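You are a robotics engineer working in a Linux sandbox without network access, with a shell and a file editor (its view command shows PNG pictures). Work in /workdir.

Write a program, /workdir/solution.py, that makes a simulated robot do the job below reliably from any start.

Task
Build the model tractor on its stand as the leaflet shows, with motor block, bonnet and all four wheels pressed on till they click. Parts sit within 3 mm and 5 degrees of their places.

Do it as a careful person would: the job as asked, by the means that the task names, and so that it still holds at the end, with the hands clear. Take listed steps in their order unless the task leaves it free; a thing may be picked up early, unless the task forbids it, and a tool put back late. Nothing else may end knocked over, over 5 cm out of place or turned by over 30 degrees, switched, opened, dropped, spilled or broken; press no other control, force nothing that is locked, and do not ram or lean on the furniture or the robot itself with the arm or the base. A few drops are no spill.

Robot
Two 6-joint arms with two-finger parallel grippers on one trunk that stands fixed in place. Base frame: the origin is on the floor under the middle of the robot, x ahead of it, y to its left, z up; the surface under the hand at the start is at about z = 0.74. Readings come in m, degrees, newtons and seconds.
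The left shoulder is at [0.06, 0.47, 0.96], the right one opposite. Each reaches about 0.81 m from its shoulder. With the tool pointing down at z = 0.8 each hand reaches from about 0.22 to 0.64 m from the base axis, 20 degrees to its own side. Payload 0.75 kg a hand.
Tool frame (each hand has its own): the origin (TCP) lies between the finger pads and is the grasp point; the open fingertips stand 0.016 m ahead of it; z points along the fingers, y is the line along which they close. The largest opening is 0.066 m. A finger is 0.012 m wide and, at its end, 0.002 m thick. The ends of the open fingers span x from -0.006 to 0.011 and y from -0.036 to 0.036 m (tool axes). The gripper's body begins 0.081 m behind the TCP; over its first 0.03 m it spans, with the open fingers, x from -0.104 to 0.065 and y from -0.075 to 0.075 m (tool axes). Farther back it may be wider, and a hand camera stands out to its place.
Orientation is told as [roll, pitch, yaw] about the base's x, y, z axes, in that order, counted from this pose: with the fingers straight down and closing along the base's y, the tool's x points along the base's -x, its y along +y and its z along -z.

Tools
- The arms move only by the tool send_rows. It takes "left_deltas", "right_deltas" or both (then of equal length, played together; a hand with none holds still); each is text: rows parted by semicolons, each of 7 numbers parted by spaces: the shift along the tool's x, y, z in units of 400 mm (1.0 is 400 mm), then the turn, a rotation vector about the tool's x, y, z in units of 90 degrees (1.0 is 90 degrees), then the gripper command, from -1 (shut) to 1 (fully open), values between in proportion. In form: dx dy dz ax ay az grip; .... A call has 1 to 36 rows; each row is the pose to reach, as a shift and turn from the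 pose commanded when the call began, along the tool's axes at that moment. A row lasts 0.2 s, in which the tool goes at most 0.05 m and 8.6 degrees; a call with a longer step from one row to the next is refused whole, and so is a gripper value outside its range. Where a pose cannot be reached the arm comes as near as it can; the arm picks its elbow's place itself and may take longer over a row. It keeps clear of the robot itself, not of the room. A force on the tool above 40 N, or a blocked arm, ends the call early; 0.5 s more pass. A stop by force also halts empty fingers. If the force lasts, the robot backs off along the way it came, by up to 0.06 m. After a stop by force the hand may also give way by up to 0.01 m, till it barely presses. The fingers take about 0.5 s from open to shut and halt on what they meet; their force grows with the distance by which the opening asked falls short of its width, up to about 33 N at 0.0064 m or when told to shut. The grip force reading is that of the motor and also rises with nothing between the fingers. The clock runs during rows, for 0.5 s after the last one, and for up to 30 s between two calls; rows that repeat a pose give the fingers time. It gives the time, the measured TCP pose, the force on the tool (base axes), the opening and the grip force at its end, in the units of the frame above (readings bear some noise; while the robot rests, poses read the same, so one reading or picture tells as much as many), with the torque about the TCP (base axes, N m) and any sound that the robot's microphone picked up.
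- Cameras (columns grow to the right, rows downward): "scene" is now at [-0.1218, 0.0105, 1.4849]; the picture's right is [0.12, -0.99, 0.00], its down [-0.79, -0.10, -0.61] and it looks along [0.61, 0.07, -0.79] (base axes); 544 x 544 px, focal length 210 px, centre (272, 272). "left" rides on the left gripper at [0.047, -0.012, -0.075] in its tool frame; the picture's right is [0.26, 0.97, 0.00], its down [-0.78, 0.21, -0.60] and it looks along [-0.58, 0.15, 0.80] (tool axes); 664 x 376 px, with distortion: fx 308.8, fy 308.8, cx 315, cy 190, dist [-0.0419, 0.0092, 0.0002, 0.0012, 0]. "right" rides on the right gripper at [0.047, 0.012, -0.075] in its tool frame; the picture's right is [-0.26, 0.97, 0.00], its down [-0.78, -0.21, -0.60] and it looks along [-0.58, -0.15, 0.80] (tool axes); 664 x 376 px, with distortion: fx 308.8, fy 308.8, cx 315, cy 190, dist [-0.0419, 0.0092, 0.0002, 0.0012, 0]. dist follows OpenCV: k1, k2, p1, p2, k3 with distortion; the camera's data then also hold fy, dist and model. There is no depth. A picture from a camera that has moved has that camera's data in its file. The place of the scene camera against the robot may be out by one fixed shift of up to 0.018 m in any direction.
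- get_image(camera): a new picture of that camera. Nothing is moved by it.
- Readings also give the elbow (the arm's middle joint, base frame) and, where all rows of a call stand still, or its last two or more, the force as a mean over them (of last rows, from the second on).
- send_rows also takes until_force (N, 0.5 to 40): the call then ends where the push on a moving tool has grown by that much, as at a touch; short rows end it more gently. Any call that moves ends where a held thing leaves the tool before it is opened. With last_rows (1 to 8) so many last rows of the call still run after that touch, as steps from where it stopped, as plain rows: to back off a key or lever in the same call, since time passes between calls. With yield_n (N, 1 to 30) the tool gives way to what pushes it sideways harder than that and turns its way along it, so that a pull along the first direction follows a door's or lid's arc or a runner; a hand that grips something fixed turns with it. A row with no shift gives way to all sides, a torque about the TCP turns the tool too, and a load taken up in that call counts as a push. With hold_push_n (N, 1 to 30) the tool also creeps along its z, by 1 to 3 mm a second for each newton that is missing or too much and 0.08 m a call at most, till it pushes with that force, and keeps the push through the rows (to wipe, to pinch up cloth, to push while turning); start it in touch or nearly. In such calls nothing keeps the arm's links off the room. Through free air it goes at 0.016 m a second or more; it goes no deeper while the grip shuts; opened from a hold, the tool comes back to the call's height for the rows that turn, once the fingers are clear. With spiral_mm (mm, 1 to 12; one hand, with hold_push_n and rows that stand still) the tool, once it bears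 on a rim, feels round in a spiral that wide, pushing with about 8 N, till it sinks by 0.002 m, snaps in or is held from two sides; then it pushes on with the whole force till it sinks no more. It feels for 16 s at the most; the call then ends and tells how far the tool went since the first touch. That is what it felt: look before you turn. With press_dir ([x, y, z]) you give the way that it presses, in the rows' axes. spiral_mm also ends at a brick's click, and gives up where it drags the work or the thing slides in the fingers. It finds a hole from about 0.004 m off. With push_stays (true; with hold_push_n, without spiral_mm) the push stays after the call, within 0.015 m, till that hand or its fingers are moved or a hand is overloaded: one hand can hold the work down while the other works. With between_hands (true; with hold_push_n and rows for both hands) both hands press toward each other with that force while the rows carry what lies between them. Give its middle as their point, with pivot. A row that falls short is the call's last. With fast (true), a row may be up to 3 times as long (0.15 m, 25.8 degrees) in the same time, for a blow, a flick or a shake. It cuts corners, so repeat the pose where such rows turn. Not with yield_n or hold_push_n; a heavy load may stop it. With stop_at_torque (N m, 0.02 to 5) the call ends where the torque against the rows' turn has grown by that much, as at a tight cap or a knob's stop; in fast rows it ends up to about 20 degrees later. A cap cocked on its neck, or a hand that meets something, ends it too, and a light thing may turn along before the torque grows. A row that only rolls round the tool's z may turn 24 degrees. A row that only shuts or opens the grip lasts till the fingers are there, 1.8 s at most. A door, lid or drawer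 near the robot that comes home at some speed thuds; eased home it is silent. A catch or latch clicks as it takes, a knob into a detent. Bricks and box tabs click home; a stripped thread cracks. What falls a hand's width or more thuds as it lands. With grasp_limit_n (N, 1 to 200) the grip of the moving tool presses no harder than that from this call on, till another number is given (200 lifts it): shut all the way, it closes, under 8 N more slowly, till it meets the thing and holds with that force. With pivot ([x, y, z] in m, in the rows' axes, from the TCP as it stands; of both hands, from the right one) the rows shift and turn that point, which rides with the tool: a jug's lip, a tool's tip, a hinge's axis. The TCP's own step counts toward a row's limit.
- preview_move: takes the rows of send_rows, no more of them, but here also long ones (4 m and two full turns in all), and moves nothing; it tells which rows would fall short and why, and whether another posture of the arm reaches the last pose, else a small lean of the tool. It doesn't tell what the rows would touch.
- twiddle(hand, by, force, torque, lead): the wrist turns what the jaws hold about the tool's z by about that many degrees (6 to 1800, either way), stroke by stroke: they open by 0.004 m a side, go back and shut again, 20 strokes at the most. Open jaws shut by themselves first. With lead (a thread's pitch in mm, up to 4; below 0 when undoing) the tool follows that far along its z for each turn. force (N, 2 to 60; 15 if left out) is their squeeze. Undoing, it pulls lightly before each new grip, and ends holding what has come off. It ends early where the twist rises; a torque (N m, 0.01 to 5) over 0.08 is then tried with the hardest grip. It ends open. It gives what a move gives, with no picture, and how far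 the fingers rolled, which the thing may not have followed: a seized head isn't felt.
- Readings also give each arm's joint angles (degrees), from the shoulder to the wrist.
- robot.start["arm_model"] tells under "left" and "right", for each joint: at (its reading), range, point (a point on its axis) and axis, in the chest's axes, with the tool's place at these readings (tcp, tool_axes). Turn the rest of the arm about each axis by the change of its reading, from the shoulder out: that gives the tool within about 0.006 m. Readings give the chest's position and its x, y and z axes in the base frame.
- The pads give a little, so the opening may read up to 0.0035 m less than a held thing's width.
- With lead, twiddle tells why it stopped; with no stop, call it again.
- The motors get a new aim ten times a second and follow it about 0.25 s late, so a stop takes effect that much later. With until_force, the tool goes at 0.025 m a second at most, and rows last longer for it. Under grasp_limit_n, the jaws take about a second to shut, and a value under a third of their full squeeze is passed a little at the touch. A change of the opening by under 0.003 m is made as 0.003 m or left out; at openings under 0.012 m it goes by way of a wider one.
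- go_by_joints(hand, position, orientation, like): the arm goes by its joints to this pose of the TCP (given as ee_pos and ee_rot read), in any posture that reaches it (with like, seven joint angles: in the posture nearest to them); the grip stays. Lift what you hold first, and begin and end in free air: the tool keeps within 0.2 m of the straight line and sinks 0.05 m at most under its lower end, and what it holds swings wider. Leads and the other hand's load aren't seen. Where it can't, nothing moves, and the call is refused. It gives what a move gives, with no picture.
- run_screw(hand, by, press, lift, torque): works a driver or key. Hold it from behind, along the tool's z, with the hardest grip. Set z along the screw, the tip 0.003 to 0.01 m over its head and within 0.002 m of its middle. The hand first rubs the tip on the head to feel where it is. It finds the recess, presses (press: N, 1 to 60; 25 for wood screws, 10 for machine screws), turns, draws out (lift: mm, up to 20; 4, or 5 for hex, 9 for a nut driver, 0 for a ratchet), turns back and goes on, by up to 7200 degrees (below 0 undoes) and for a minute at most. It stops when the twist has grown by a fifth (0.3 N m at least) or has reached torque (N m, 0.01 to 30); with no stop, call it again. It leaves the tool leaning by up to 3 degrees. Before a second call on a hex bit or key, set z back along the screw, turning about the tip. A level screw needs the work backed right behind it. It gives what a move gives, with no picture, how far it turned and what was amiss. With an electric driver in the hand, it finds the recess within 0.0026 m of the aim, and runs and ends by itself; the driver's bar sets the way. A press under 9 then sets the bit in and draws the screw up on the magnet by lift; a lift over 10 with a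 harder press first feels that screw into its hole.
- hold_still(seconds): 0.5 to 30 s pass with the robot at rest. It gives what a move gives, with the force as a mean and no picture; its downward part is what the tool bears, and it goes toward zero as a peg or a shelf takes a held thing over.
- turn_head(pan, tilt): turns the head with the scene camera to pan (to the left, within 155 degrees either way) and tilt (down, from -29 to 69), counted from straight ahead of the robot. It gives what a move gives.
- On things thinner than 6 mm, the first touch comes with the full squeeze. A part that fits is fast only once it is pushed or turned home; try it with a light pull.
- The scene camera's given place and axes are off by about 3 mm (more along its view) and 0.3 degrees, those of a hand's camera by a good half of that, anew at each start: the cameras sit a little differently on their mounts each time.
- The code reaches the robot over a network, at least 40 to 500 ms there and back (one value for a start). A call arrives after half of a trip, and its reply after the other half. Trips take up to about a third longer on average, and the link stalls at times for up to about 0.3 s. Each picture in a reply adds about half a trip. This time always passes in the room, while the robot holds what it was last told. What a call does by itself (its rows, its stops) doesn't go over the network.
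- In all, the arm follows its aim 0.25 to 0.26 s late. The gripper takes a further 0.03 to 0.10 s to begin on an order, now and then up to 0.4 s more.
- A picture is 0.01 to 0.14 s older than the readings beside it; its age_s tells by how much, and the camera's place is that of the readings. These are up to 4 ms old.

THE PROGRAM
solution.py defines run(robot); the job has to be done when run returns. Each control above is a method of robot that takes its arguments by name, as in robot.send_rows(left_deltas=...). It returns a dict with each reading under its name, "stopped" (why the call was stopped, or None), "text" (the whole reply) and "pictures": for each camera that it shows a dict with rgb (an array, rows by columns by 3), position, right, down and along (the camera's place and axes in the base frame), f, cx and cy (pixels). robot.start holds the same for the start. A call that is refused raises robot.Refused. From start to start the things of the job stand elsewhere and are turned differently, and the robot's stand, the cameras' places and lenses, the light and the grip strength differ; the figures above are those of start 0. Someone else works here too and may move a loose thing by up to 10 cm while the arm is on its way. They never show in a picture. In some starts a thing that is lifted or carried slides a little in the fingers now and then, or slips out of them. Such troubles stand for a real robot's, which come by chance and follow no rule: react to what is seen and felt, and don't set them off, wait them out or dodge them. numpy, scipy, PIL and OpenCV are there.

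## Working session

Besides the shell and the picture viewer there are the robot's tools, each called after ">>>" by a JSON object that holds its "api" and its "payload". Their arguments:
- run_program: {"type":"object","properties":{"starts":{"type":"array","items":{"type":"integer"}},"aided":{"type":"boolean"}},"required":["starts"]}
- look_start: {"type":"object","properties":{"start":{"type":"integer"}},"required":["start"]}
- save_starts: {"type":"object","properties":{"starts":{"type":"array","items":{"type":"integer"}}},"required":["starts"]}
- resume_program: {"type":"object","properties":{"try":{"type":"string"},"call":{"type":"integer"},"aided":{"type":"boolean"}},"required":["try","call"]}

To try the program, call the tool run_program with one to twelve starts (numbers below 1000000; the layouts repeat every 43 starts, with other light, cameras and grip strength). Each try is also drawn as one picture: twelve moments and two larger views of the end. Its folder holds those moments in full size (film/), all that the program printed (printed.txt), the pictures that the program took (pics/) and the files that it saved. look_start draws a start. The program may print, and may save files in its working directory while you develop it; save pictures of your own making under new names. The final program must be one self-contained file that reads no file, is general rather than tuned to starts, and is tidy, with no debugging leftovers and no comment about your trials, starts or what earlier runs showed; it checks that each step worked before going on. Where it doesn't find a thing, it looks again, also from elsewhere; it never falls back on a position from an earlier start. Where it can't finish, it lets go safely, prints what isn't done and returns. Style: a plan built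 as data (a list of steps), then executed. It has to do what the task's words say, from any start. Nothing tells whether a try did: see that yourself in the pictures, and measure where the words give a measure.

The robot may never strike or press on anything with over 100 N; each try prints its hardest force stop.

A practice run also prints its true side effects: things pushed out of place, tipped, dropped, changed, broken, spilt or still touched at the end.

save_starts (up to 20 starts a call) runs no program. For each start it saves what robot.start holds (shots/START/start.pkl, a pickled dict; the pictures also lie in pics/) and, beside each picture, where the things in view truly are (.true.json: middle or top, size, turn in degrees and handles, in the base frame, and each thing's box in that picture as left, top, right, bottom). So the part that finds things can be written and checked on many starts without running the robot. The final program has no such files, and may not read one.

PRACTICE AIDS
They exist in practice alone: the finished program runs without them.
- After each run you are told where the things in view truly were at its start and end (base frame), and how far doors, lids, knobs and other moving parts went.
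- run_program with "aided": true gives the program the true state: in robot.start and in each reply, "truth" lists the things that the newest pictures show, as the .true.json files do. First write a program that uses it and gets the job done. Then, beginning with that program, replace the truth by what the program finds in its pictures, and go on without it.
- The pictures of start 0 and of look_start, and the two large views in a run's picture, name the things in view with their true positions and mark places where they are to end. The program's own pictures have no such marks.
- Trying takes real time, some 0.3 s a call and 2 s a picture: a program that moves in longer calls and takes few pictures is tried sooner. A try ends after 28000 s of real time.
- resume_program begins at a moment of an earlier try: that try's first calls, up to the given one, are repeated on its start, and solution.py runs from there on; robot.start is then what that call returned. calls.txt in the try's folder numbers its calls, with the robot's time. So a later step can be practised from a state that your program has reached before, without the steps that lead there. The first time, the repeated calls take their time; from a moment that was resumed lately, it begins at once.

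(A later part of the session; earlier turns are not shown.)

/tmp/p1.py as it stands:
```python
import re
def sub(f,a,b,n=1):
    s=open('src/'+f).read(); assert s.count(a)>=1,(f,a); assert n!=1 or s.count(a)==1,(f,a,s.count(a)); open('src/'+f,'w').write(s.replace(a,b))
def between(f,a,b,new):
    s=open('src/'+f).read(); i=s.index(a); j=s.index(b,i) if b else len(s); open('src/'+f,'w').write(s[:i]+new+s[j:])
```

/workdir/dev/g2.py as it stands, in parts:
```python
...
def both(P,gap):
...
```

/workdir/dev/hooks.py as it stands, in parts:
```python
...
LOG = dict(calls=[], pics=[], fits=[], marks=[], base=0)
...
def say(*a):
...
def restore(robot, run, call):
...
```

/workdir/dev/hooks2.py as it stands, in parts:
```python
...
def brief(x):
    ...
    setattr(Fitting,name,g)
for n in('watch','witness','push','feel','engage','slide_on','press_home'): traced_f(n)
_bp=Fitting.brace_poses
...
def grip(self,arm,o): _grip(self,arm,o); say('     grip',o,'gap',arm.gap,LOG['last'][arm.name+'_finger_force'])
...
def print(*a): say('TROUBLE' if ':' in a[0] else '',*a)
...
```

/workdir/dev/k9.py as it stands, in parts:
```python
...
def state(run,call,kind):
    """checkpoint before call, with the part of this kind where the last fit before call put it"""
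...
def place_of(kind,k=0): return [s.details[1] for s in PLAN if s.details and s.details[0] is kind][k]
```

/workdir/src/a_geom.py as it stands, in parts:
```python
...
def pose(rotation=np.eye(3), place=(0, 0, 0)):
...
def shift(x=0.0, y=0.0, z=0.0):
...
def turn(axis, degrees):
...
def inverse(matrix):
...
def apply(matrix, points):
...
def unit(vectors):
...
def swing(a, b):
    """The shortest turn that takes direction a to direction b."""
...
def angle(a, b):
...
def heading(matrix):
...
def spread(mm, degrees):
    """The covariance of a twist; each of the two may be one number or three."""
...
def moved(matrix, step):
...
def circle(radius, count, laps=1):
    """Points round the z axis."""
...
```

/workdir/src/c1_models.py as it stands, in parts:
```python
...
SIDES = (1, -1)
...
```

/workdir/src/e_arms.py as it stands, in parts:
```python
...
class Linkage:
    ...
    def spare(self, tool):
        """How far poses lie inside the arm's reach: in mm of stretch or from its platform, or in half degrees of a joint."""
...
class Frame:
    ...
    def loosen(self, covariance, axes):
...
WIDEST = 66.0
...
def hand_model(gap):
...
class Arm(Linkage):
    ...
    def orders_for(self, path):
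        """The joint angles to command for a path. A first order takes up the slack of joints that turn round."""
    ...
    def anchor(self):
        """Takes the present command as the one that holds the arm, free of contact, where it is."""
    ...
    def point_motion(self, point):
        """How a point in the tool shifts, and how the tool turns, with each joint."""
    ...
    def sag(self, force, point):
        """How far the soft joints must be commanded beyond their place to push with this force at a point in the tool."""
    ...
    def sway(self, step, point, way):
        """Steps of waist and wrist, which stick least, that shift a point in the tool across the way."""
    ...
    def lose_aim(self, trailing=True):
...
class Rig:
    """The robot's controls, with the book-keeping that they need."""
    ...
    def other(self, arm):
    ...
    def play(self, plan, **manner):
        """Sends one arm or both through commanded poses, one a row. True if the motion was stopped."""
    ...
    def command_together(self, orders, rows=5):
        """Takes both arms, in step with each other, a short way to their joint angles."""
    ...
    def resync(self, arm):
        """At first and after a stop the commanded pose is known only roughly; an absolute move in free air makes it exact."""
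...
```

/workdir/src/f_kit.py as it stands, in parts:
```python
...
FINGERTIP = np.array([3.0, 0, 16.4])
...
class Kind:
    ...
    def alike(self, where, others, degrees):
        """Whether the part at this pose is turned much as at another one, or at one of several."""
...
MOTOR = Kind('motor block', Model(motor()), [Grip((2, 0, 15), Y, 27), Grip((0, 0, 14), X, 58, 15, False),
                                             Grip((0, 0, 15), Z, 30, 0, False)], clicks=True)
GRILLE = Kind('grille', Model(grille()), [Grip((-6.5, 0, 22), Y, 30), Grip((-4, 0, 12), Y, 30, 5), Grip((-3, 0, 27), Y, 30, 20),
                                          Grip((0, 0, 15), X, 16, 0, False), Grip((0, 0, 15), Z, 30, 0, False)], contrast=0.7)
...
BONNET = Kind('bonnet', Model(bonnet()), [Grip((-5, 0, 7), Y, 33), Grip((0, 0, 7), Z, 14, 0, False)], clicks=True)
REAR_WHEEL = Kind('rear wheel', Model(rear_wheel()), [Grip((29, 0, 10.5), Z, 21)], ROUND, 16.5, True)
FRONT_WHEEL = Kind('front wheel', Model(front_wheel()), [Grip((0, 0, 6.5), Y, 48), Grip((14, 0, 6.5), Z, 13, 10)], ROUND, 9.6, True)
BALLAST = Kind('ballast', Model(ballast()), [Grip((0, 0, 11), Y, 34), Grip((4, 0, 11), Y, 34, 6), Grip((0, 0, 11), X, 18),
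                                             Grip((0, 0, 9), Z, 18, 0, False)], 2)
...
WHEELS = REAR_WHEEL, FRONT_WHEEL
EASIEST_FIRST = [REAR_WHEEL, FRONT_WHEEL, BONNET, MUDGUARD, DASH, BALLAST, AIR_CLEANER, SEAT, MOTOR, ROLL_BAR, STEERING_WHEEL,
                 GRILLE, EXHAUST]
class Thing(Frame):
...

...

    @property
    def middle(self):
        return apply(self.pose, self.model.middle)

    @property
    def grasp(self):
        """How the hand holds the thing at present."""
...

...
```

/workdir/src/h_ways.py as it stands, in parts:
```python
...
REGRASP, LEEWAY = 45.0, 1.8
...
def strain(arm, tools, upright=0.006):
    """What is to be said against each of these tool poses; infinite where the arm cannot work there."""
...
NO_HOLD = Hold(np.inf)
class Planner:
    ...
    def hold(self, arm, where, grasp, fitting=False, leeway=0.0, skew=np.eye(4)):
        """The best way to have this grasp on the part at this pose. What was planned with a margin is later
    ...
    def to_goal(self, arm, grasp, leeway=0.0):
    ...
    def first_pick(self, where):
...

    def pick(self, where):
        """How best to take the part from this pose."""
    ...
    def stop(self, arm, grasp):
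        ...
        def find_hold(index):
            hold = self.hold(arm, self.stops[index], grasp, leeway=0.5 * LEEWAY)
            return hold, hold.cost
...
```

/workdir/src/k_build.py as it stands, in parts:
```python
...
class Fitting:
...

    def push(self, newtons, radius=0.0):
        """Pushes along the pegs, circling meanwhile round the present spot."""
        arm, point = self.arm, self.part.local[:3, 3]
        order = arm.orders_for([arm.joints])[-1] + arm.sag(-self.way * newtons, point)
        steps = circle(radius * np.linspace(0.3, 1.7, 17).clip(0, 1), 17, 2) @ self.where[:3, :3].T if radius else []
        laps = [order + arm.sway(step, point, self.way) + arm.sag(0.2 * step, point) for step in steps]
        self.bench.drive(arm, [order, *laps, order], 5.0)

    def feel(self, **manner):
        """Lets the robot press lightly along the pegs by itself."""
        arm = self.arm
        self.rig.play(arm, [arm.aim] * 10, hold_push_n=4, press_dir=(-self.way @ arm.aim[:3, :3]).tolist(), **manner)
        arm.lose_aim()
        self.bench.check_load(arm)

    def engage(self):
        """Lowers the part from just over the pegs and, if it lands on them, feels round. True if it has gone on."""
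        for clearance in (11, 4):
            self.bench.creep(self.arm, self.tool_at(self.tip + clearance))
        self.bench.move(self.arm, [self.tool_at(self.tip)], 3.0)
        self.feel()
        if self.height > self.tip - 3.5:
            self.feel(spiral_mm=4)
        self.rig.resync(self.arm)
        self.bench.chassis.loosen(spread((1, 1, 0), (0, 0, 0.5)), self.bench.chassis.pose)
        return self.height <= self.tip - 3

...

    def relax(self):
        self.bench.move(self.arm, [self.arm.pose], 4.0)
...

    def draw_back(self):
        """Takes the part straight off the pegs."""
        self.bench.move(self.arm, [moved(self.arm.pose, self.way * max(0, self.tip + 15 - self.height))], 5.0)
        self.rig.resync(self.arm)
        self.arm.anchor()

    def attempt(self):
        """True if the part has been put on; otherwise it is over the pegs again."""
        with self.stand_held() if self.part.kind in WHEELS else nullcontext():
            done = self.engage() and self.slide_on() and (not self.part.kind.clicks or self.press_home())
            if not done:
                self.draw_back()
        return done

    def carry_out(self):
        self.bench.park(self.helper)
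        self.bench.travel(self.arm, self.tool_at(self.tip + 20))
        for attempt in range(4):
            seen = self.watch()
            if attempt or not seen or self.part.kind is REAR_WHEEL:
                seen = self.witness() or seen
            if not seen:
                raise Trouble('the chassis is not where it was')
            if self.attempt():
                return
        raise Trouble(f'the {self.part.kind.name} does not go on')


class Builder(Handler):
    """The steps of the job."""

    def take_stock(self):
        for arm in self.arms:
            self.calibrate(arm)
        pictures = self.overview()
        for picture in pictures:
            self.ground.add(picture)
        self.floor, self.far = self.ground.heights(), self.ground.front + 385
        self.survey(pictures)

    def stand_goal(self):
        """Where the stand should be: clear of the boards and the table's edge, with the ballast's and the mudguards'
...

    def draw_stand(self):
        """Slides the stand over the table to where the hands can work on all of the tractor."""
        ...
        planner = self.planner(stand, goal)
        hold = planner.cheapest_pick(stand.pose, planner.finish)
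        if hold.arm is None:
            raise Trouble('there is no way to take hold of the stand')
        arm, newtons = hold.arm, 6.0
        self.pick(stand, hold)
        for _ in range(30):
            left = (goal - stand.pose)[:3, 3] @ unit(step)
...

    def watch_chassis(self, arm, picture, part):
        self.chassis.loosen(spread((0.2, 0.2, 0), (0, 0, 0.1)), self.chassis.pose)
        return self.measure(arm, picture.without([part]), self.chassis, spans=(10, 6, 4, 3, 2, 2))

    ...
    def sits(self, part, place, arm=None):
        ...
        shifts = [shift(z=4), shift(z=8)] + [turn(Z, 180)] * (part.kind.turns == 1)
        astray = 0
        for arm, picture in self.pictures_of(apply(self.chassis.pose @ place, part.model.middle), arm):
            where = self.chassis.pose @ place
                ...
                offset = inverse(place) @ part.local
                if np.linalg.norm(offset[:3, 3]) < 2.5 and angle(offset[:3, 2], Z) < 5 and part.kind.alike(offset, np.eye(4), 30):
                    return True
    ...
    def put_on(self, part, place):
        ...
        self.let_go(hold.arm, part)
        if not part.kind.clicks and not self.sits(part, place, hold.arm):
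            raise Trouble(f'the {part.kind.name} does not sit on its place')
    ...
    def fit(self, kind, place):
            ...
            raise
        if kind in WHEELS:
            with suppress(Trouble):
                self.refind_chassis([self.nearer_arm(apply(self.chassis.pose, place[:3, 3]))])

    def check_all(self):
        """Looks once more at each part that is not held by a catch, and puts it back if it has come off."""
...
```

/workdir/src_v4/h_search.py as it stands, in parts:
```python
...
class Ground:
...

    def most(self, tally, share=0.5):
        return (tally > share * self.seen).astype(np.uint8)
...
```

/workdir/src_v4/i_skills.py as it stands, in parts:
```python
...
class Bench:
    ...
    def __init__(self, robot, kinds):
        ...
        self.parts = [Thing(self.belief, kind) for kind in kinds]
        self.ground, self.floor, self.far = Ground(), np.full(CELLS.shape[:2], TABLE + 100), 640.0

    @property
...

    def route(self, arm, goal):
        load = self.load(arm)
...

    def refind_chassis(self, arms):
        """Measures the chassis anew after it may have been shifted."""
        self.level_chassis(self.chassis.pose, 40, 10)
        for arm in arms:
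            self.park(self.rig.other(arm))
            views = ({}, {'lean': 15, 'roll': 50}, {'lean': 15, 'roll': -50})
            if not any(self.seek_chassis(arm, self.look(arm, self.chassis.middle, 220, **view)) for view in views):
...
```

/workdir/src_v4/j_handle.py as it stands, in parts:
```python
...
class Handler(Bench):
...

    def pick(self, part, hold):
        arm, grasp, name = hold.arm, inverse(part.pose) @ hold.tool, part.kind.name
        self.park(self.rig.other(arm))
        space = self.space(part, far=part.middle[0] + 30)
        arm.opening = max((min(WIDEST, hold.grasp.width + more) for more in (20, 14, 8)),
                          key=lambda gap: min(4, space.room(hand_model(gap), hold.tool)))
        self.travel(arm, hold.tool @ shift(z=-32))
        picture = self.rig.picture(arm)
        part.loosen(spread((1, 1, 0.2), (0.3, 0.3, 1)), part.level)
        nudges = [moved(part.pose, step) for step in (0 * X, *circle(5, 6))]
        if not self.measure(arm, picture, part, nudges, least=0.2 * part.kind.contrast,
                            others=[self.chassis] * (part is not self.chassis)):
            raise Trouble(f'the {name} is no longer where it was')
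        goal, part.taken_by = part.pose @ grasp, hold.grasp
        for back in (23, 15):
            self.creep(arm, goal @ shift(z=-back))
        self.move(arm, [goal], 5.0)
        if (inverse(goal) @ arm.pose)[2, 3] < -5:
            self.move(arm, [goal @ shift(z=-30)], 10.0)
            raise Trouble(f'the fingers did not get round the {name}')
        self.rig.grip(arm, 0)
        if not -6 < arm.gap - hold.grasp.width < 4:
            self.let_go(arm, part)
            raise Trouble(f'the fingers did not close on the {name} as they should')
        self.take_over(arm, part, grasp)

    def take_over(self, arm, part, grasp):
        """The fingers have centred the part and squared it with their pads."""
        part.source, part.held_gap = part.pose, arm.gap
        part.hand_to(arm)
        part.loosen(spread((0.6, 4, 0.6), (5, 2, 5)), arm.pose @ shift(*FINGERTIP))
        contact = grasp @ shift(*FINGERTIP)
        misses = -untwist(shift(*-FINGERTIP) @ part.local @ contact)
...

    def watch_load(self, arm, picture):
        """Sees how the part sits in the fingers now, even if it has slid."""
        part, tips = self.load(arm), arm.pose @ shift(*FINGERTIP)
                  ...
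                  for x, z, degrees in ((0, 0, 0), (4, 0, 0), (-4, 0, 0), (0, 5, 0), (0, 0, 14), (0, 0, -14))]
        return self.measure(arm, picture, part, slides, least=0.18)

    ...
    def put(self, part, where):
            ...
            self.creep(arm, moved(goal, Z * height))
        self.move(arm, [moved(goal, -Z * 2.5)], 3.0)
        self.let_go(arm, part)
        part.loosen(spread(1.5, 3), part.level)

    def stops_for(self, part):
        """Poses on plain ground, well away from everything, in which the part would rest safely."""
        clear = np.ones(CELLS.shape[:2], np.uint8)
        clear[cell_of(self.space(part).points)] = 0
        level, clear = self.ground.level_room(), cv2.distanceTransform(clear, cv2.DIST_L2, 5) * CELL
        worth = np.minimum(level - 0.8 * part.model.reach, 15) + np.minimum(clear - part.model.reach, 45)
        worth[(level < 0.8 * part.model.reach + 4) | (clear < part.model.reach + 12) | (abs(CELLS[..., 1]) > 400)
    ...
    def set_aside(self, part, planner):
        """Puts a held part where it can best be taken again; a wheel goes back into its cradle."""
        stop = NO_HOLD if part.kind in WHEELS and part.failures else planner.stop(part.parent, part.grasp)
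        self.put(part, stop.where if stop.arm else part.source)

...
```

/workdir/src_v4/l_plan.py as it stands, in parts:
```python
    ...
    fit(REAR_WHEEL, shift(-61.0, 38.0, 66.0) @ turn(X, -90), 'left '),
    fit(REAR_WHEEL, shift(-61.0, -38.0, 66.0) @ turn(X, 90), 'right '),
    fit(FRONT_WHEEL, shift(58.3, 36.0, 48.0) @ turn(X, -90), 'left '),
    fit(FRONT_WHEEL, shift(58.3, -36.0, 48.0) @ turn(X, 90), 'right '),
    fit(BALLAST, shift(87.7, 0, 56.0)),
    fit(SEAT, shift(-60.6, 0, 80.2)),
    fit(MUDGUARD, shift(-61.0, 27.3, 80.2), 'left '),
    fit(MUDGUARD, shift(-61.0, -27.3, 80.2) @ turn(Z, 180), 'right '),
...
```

```bash
cd /workdir; cat > /tmp/e2.py <<'E'
exec(open('/tmp/p1.py').read())
sub('h_ways.py',"leeway=0.5 * LEEWAY","leeway=1.5 * LEEWAY")
sub('h_search.py','''    def most(self, tally''','''    def clear(self, cells):
        """Notes that these cells are bare."""
        self.seen[cells] = self.bare[cells] = self.plain[cells] = 1

    def most(self, tally''')
# skills
sub('i_skills.py','''    def route(self, arm, goal):''','''    def lean_on(self, arm, force, point, steps=()):
        """Pushes with this force at a point in the tool, and meanwhile takes these steps across it."""
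        order = arm.orders_for([arm.joints])[-1] + arm.sag(force, point)
        laps = [order + arm.sway(step, point, unit(force)) + arm.sag(0.2 * step, point) for step in steps]
        self.drive(arm, [order, *laps, order], 5.0)

    def feel_round(self, arm, way, point):
        """Lets the robot feel round for a hole. It is told to press aslant, so that the soft arm pushes along the way."""
        press = unit(arm.point_motion(point)[0] @ arm.sag(way, point))
        self.rig.play({arm: [arm.aim] * 10}, hold_push_n=4, spiral_mm=4, press_dir=(press @ arm.aim[:3, :3]).tolist())
        arm.lose_aim()
        self.check_load(arm)
        self.rig.resync(arm)

    def route(self, arm, goal):''')
sub('i_skills.py',"self.ground, self.floor, self.far = Ground(), np.full(CELLS.shape[:2], TABLE + 100), 640.0",
 "self.ground, self.floor, self.far = Ground(), np.full(CELLS.shape[:2], TABLE + 100), 640.0\n        self.cradles = {kind: [] for kind in kinds}")
# handling
between('j_handle.py',"    def pick(self","    def take_over",'''    def pick(self, part, hold):
        arm, name = hold.arm, part.kind.name
        grasp, squared = inverse(part.pose) @ hold.tool, inverse(part.pose) @ hold.where @ hold.grasp.tool
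        self.park(self.rig.other(arm))
        space = self.space(part, far=part.middle[0] + 30)
        arm.opening = max((min(WIDEST, hold.grasp.width + more) for more in (20, 14, 8)),
                          key=lambda gap: min(4, space.room(hand_model(gap), hold.tool)))
        self.travel(arm, hold.tool @ shift(z=-32))
        picture = self.rig.picture(arm)
        part.loosen(spread((1, 1, 0.2), (0.3, 0.3, 1)), part.level)
        nudges = [moved(part.pose, step) for step in (0 * X, *circle(5, 6))]
        if not self.measure(arm, picture, part, nudges, least=0.2 * part.kind.contrast,
                            others=[self.chassis] * (part is not self.chassis)):
            raise Trouble(f'the {name} is no longer where it was')
        goal, part.taken_by = part.pose @ grasp, hold.grasp
        for back in (23, 15):
            self.creep(arm, goal @ shift(z=-back))
        self.move(arm, [goal], 5.0)
        if (inverse(goal) @ arm.pose)[2, 3] < -3:
            arm.anchor()
            self.move(arm, [goal], 5.0)
        if (inverse(goal) @ arm.pose)[2, 3] < -5:
            self.move(arm, [goal @ shift(z=-36)], 10.0)
            raise Trouble(f'the fingers did not get round the {name}')
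        self.rig.grip(arm, 0)
        if not -6 < arm.gap - hold.grasp.width < 4:
            self.let_go(arm, part)
            raise Trouble(f'the fingers did not close on the {name} as they should')
        self.take_over(arm, part, squared)

''')
sub('j_handle.py','''        part.source, part.held_gap = part.pose, arm.gap
''','''        part.source, part.held_gap = part.pose, arm.gap
        if part.on_edge and part.middle[2] < BOARD + part.model.extremes.max() + 3 and not self.cradle_under(part):
            self.cradles[part.kind].append(part.pose)
''')
sub('j_handle.py',"spread((0.6, 4, 0.6), (5, 2, 5))","spread((0.6, 4, 0.6), (8, 2, 5))")
sub('j_handle.py','''    def watch_load(self, arm, picture):
        """Sees how the part sits in the fingers now, even if it has slid."""''','''    def cradle_under(self, part):
        return any(np.linalg.norm(apply(cradle, part.model.middle) - part.middle) < 15 for cradle in self.cradles[part.kind])

    def watch_load(self, arm, picture):
        """Sees how the part sits in the fingers now, even if it has slid."""''')
sub('j_handle.py',"return self.measure(arm, picture, part, slides, least=0.18)","return self.measure(arm, picture, part, slides, least=0.18, others=[self.chassis])")
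sub('j_handle.py','''        self.move(arm, [moved(goal, -Z * 2.5)], 3.0)
''','''        self.move(arm, [moved(goal, -Z * 2.5)], 3.0)
        if part.on_edge and arm.pose[2, 3] > goal[2, 3] + 1.5:
            self.feel_round(arm, -Z, apply(inverse(arm.pose), part.middle - Z * part.model.extremes.max()))
            self.move(arm, [arm.pose], 4.0)
''')
sub('j_handle.py','''        """Poses on plain ground, well away from everything, in which the part would rest safely."""
        clear = np.ones(CELLS.shape[:2], np.uint8)
        clear[cell_of(self.space(part).points)] = 0
        level, clear = self.ground.level_room(), cv2.distanceTransform(clear, cv2.DIST_L2, 5) * CELL
''','''        """Poses in which the part would rest safely: in an empty cradle, or on plain ground well away from everything."""
        clear = np.ones(CELLS.shape[:2], np.uint8)
        clear[cell_of(self.space(part).points)] = 0
        level, clear = self.ground.level_room(), cv2.distanceTransform(clear, cv2.DIST_L2, 5) * CELL
        for cradle in self.cradles[part.kind]:
            if clear[cell_of(apply(cradle, part.model.middle))] > 15:
                yield from ((cradle @ way_round, 25) for way_round in (np.eye(4), shift(z=2 * part.model.middle[2]) @ turn(X, 180)))
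''')
sub('j_handle.py','''        """Puts a held part where it can best be taken again; a wheel goes back into its cradle."""
        stop = NO_HOLD if part.kind in WHEELS and part.failures else planner.stop(part.parent, part.grasp)
''','''        """Puts a held part where it can best be taken again."""
        stop = planner.stop(part.parent, part.grasp)
''')
sub('f_kit.py','''    @property
    def grasp(self):''','''    @property
    def on_edge(self):
        return self.kind in WHEELS and abs(self.pose[2, 2]) < 0.2

    @property
    def grasp(self):''')
# building
between('k_build.py',"    def push(self","    def relax",'''    def push(self, newtons, radius=0.0):
        """Pushes along the pegs, circling meanwhile round the present spot."""
        steps = circle(radius * np.linspace(0.3, 1.7, 17).clip(0, 1), 17, 2) @ self.where[:3, :3].T if radius else []
        self.bench.lean_on(self.arm, -self.way * newtons, self.part.local[:3, 3], steps)

    def engage(self):
        """Lowers the part from just over the pegs and, if it lands on them, feels round. True if it has gone on."""
        for clearance in (18, 11, 4):
            self.bench.creep(self.arm, self.tool_at(self.tip + clearance))
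        self.bench.move(self.arm, [self.tool_at(self.tip - 0.5)], 3.0)
        self.push(5)
        if self.height > self.tip - 3.5:
            self.bench.feel_round(self.arm, -self.way, self.part.local[:3, 3])
        self.bench.chassis.loosen(spread((1, 1, 0), (0, 0, 0.5)), self.bench.chassis.pose)
        return self.height <= self.tip - 3 and np.linalg.norm(self.offset[:2, 3]) < 6

    def slide_on(self):
        """True if the part has gone all the way down, or as far as its catch."""
        for newtons, radius in ((4, 0.0), (6, 1.5), (8, 2.5)):
            if not self.clicked and (newtons < 5 or self.height > 2.5):
                self.push(newtons, radius)
        self.relax()
        self.watch()
        return self.clicked or (self.height < (4.5 if self.part.kind.clicks else 2.5) and np.linalg.norm(self.offset[:2, 3]) < 4)

''')
between('k_build.py',"    def draw_back","class Builder",'''    def draw_back(self):
        """Takes the part straight off the pegs."""
        self.bench.move(self.arm, [moved(self.arm.pose, self.way * max(0, self.tip + 20 - self.height))], 5.0)
        self.rig.resync(self.arm)
        self.arm.anchor()

    def attempt(self):
        """True if the part has been put on; otherwise it is over the pegs again. Wheels are pressed home later."""
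        wheel = self.part.kind in WHEELS
        with self.stand_held() if wheel else nullcontext():
            done = self.engage() and self.slide_on() and (wheel or not self.part.kind.clicks or self.press_home())
            if not done:
                self.draw_back()
        self.part.caught = self.clicked
        return done

    def carry_out(self):
        self.bench.park(self.helper)
        self.bench.travel(self.arm, self.tool_at(self.tip + 25))
        for attempt in range(4):
            seen = self.watch()
            if attempt or not seen or self.part.kind is REAR_WHEEL:
                seen = self.witness() or seen
            if not seen:
                self.bench.refind_chassis([self.helper], park=False)
                self.bench.park(self.helper)
                self.watch()
            if self.attempt():
                return
        raise Trouble(f'the {self.part.kind.name} does not go on')


class Squeeze:
    """Both hands press a pair of wheels home, with shut fingertips on the hubs. Their pushes cancel, so the stand stays."""

    def __init__(self, bench, wheels):
        self.bench, self.rig, self.wheels = bench, bench.rig, wheels

    def bearing_on(self, arm, wheel):
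        """How an arm can best bear on a wheel's hub: the cost, the tool's pose on the chassis and the point of the touch."""
        chassis, space = self.bench.chassis.pose, self.bench.space(None)
        hub, out = apply(chassis @ wheel.place, Z * (2 * wheel.model.middle[2] + 1)), (chassis @ wheel.place)[:3, 2]
        ways = np.array(list(itertools.product(range(-45, 46, 15), (30, 40, 50, 60), range(0, 360, 45))))
        turns = [pointing(heading(swing(X, -out)) + aside, lean, roll) for aside, lean, roll in ways]
        points = [FINGERTIP + X * np.clip(-15 * out @ turned[:3, 0], -5, 5) for turned in turns]
        tools = np.array([shift(*hub) @ turned @ shift(*-point) for turned, point in zip(turns, points)])
        costs = strain(arm, tools, 0) + 0.4 * abs(ways[:, 0]) + abs(ways[:, 1] - 48) + 5 * abs(np.sin(np.radians(ways[:, 2])))
        for index in np.argsort(costs)[:np.isfinite(costs).sum()]:
            if all(space.room(hand_model(0), moved(tools[index], out * mm) @ shift(z=-back)) > least
                   for mm, back, least in ((5, 0, 3), (14, 0, 8), (22, 20, 8))):
                return costs[index], inverse(chassis) @ tools[index], points[index]
        return np.inf, None, None

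    def touch(self, arm, wheel, tool):
        """Brings the fingertips onto the hub."""
        def tool_at(mm):
            return self.bench.chassis.pose @ moved(tool, wheel.place[:3, 2] * mm)

        self.rig.grip(arm, 0)
        self.bench.travel(arm, tool_at(22) @ shift(z=-12))
        self.bench.watch_chassis(arm, self.rig.picture(arm))
        for mm in (15, 7):
            self.bench.creep(arm, tool_at(mm))
        self.bench.move(arm, [tool_at(-3)], 4.0)

    def press(self, pushes):
        """Pushes harder and harder till both wheels have clicked. pushes: for each arm its way and its point."""
        rests = {arm: arm.orders_for([arm.joints])[-1] for arm in pushes}
        sags = {arm: arm.sag(*push) for arm, push in pushes.items()}
        for newtons in range(6, 31, 3):
            before = self.rig.clicks
            stopped = self.rig.command_together({arm: rests[arm] + newtons * sags[arm] for arm in pushes})
            for wheel in [wheel for wheel in self.wheels if not wheel.caught][:self.rig.clicks - before]:
                wheel.caught = True
            if stopped or all(wheel.caught for wheel in self.wheels):
                break
        self.rig.command_together({arm: rests[arm] - 4 * sags[arm] for arm in pushes})

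    def carry_out(self):
        bench = self.bench
        options = [[(arm, wheel, *self.bearing_on(arm, wheel)) for arm, wheel in zip(bench.arms, wheels)]
                   for wheels in itertools.permutations(self.wheels)]
        sides = min(options, key=lambda sides: sum(side[2] for side in sides))
        if any(tool is None for _, _, _, tool, _ in sides):
            raise Trouble('the hands cannot reach both hubs')
        for arm, wheel, _, tool, _ in sides:
            self.touch(arm, wheel, tool)
        outs = {arm: (bench.chassis.pose @ wheel.place)[:3, 2] for arm, wheel, *_ in sides}
        self.press({arm: (-outs[arm], point) for arm, *_, point in sides})
        for arm, out in outs.items():
            bench.move(arm, [moved(arm.pose, out * 20) @ shift(z=-12)], 8.0)


''')
sub('i_skills.py','''    def refind_chassis(self, arms):
        """Measures the chassis anew after it may have been shifted."""
        self.level_chassis(self.chassis.pose, 40, 10)
        for arm in arms:
            self.park(self.rig.other(arm))
''','''    def refind_chassis(self, arms, park=True):
        """Measures the chassis anew after it may have been shifted."""
        self.level_chassis(self.chassis.pose, 40, 10)
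        for arm in arms:
            if park:
                self.park(self.rig.other(arm))
''')
sub('k_build.py',"hold = planner.cheapest_pick(stand.pose, planner.finish)","hold = planner.first_pick(stand.pose)")
sub('k_build.py','''        arm, newtons = hold.arm, 6.0
''','''        arm, newtons = hold.arm, 6.0
        self.ground.clear(self.beyond_plate(stand.pose, CELLS) < 8)
''')
between('k_build.py',"    def stand_goal","    def draw_stand",'''    @staticmethod
    def beyond_plate(where, points):
        """How far points of the table lie outside the plate of a stand at this pose."""
        return (abs((points - where[:2, 3]) @ where[:2, :2]) - (105, 62)).max(-1)

    def stand_goal(self):
        """Where the stand should be: clear of the boards and the table's edge, with the awkward places in a hand's reach
        and the middle of the tractor in that of both."""
        stand, nearest = self.chassis, max(340.0, self.ground.front + 68)
        obstacles = np.vstack([CELLS[self.ground.boards], self.space(stand).points[:, :2]])
        awkward = [[shift(90, 0, 80) @ pointing(0, 8, roll) for roll in (0, 180)],
                   *([shift(-61, 27 * side, 90) @ pointing(90 * side, 15) @ shift(*-FINGERTIP)] for side in SIDES)]
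        middle = np.array([shift(25, 0, 130) @ pointing(0, lean, roll) for lean in (-15, 0, 15) for roll in (0, 180)])

        def clearance(where):
            return self.beyond_plate(where, obstacles).min(initial=20)

        def cost(step):
            where = moved(stand.pose, step)
            spares = [max(arm.spare(where @ np.array(tools)).max() for arm in self.arms) for tools in awkward]
            room = min(clearance(moved(stand.pose, step * share)) for share in (0.25, 0.5, 0.75, 1))
            return (sum(1.5 * max(0, 17 - spare) for spare in spares) + 0.3 * max(0, self.ground.front + 85 - where[0, 3])
                    + sum(np.clip(12 - arm.spare(where @ middle).max(), 0, 25) for arm in self.arms)
                    + 0.2 * abs(where[0, 3] - 352) + 0.15 * abs(where[1, 3]) + 0.05 * abs(step[1])
                    + 3 * max(0, min(6, clearance(stand.pose)) - room) + 10 * step.any())

        steps = itertools.product(np.minimum(0, nearest + np.arange(0, 25, 6) - stand.pose[0, 3]), range(-80, 81, 10), [0])
        return moved(stand.pose, min(np.array([(0, 0, 0), *steps]), key=cost))

''')
sub('k_build.py','''    def watch_chassis(self, arm, picture, part):''','''    def watch_chassis(self, arm, picture, *in_front):''')
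sub('k_build.py',"picture.without([part]), self.chassis, spans","picture.without(in_front), self.chassis, spans")
sub('k_build.py','''                if np.linalg.norm(offset[:3, 3]) < 2.5 and angle(offset[:3, 2], Z) < 5 and part.kind.alike(offset, np.eye(4), 30):''',
'''                if (np.linalg.norm(offset[:3, 3]) < slack and angle(offset[:3, 2], Z) < 2 * slack
                        and part.kind.alike(offset, np.eye(4), 30)):''')
sub('k_build.py',"        astray = 0\n","        astray, slack = 0, 6.0 if part.kind in WHEELS else 2.5\n")
sub('k_build.py',"if not part.kind.clicks and not self.sits(part, place, hold.arm):","if not part.caught and not self.sits(part, place, hold.arm):")
between('k_build.py',"        if kind in WHEELS:\n            with suppress","    def check_all",'''
    def press_wheels(self, kind):
        """Presses the pair of wheels of this kind home."""
        wheels = [part for part in self.parts if part.kind is kind]
        if not all(wheel.caught for wheel in wheels):
            Squeeze(self, wheels).carry_out()
            self.refind_chassis(self.arms[:1])
        if not all(wheel.caught for wheel in wheels):
            raise Trouble('not both wheels have clicked')

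''')
sub('l_plan.py',"""@ turn(X, 90), 'right '),
    fit(FRONT_WHEEL, shift(58.3, 36.0""","""@ turn(X, 90), 'right '),
    Step('press the rear wheels home', Builder.press_wheels, (REAR_WHEEL,)),
    fit(FRONT_WHEEL, shift(58.3, 36.0""")
sub('l_plan.py',"    fit(BALLAST,","    Step('press the front wheels home', Builder.press_wheels, (FRONT_WHEEL,)),\n    fit(BALLAST,")
sub('l_plan.py',"27.3, 80.2","24.5, 80.2",2)
E
python3 /tmp/e2.py; sed -i "s/for n in('watch','witness','push','feel','engage'/for n in('watch','witness','push','engage'/" dev/hooks2.py; cat >> dev/hooks2.py <<'E'
_fr=Bench.feel_round
def feel_round(self,arm,way,point):
    t=LOG['t']; p=apply(arm.pose,point); _fr(self,arm,way,point); say('   feel_round went',(apply(arm.pose,point)-p).round(1),'press',unit(arm.point_motion(point)[0]@arm.sag(way,point)).round(2),'dt %.0f'%(LOG['t']-t))
Bench.feel_round=feel_round
_ct=Rig.command_together
def ct(self,orders,*a):
    r=_ct(self,orders,*a); rep=LOG['last']
    say('   together',*[f"{apply(x.pose,FINGERTIP).round(1)} F{np.round(rep[x.name+'_ft_force'])}" for x in orders],'clicks',self.clicks); return r
Rig.command_together=ct
_bo=Squeeze.bearing_on
def bo(self,arm,wheel):
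    t=time.process_time(); r=_bo(self,arm,wheel)
    say('   bearing',arm.name,wheel.place[:3,3],'%.0f'%r[0],None if r[1] is None else (r[1][:3,2].round(2),r[1][:3,0].round(1)),'cpu%.1f'%(time.process_time()-t)); return r
Squeeze.bearing_on=bo
E
export OMP_NUM_THREADS=1 OPENBLAS_NUM_THREADS=1; cat > /tmp/k.py <<'E'
exec(open('/workdir/dev/k9.py').read())
for run,call,kind in (('015_start33',143,MOTOR),('015_start5',140,GRILLE),('015_start4',310,BONNET),('015_start3',600,FRONT_WHEEL)):
    b,part=state(run,call,kind); b.cradles={k:[] for k in EASIEST_FIRST}; b.ground.clear(b.beyond_plate(restore(run,57).chassis.pose,CELLS)<8); kind.grasps; t=time.time()
    pl=b.planner(part,b.chassis.pose@place_of(kind)); t1=time.time(); h=pl.pick(part.pose)
    print(run,brief(part),'%.1f %.1f'%(t1-t,time.time()-t1),len(pl.checked)); where=part.pose
    for i in range(5):
        print('  pick',brief(h)[:110])
        if not h.arm or pl.to_goal(h.arm,h.grasp).arm: break
        s=pl.stop(h.arm,h.grasp); print('  stop',brief(s)[:110]); h=pl.pick(s.where)
    print('  goal',restore(run,57).stand_goal()[:3,3])
E
python3 /tmp/k.py
```

```text
015_start33 motor block@[472. 130. 777.] tilt90 yaw-82 0.6 4.2 0
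  pick Hold(100 right w27 tcp[466. 122. 789.] z[ 0.5  0.5 -0.7] x[0.5 0.5 0.7] inpart z[-0.7  0.  -0.7] y[ 0. -1.  0.
  goal [378.  -73.1 739.9]
015_start5 grille@[540. 107. 748.] tilt90 yaw-6 1.8 5.4 90
  pick Hold(200 left w30 tcp[531. 105. 767.] z[ 0.2  0.  -1. ] x[1.  0.1 0.3] inpart z[-1.  -0.3  0. ] y[-0.  0.  1.]
  stop Hold(170 left w30 tcp[347. 145. 777.] z[-0.1  0.2 -1. ] x[-0.3  0.9  0.3] inpart z[-1.  -0.3  0. ] y[0. 0. 1.]
  pick Hold(119 left w30 tcp[367. 162. 771.] z[-0.7 -0.2 -0.7] x[ 0.7  0.2 -0.7] inpart z[-0.7 -0.  -0.7] y[0. 1. 0.]
  stop Hold(71 left w30 tcp[355. 158. 789.] z[-0.7 -0.2 -0.7] x[-0.7 -0.2  0.7] inpart z[-0.7  0.  -0.7] y[-0.  1.  0
  pick Hold(1 left w30 tcp[339. 151. 783.] z[ 0.  0. -1.] x[-0.9 -0.3 -0. ] inpart z[ 0.  0. -1.] y[-0.  1.  0.] p[-4
  goal [358.  -3. 740.]
015_start4 bonnet@[ 624. -249.  762.] tilt3 yaw98 1.3 3.4 55
  pick Hold(405 right w33 tcp[ 625. -260.  773.] z[-0.   0.2 -1. ] x[-0.1  1.   0.2] inpart z[ 0.3  0.  -1. ] y[ 0. -
  stop Hold(370 right w33 tcp[ 420. -387.  762.] z[-0.  -0.2 -1. ] x[-0.2 -1.   0.3] inpart z[ 0.3  0.  -1. ] y[ 0. -
  pick Hold(316 right w33 tcp[ 417. -403.  761.] z[ 0.1  0.7 -0.7] x[-0.1 -0.7 -0.7] inpart z[-0.7 -0.  -0.7] y[ 0. -
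  stop Hold(296 right w33 tcp[ 410. -405.  785.] z[ 0.5  0.5 -0.7] x[0.5 0.5 0.7] inpart z[-0.7 -0.  -0.7] y[ 0. -1. 
  pick Hold(207 right w14 tcp[ 425. -401.  796.] z[-0.3  0.4 -0.9] x[ 0.6 -0.7 -0.5] inpart z[-0.9  0.5 -0. ] y[ 0. -
  stop Hold(196 right w14 tcp[560. -26. 796.] z[ 0.5  0.1 -0.9] x[-0.9 -0.2 -0.5] inpart z[-0.9  0.5 -0. ] y[0. 0. 1.
  pick Hold(112 left w33 tcp[563.  -8. 789.] z[ 0.1 -0.8 -0.5] x[-0.1  0.5 -0.9] inpart z[-0.5  0.  -0.9] y[0. 1. 0.]
  goal [372.   23.7 739.9]Traceback (most recent call last):
  File "/tmp/k.py", line 4, in <module>
    pl=b.planner(part,b.chassis.pose@place_of(kind)); t1=time.time(); h=pl.pick(part.pose)
                                     ~~~~~~~~^^^^^^
  File "<string>", line 13, in place_of
IndexError: tuple index out of range
```

```bash
cd /workdir; ls; wc -l src/*; ls dev; ls /tmp/p1.py
```

```text
dev
pics
runs
shots
solution.py
src
src_v1
src_v2
src_v3
src_v4
start0
v
   112 src/a_geom.py
   169 src/b_solids.py
    27 src/c0_colours.py
   146 src/c1_models.py
   251 src/d_vision.py
   378 src/e_arms.py
   182 src/f_kit.py
    81 src/g_space.py
   194 src/h_search.py
   149 src/h_ways.py
   307 src/i_skills.py
   134 src/j_handle.py
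   406 src/k_build.py
    51 src/l_plan.py
  2587 total
b1.py
b2.py
b3.py
ba.py
ba0.py
basic.py
build.py
cast.pkl
chassis_fit.pkl
chassis_views.pkl
ck.py
cr2.py
crops.py
d1.py
d2.py
d3.py
d4.py
d5.py
d6.py
det.py
e1.py
e2.py
e3.py
e4.py
f1.py
f2.py
f3.py
f4.py
f5.py
f6.py
f7.py
fit.json
g1.py
g2.py
g3.py
h1.py
h2.py
h3.py
hooks.py
hooks2.py
k1.py
k2.py
k3.py
k4.py
k5.py
k6.py
k7.py
k8.py
k9.py
kin.py
lg.sh
lib.py
m1.py
m10.py
m11.py
m12.py
m13.py
m2.py
m3.py
m4.py
m5.py
m6.py
m7.py
m8.py
m9.py
models0.py
mont.py
ov.py
sh2.py
sheet.py
sp.py
survey.pkl
t1.py
t2.py
t3.py
t4.py
tab.py
tab2.py
views_air.pkl
views_ballast.pkl
views_bonnet.pkl
views_dash.pkl
views_exhaust.pkl
views_front.pkl
views_grille.pkl
views_motor.pkl
views_mudguard.pkl
views_rear.pkl
views_roll.pkl
views_seat.pkl
views_steering.pkl
x1.py
x2.py
x3.py
x4.py
x5.py
x6.py
/tmp/p1.py
```

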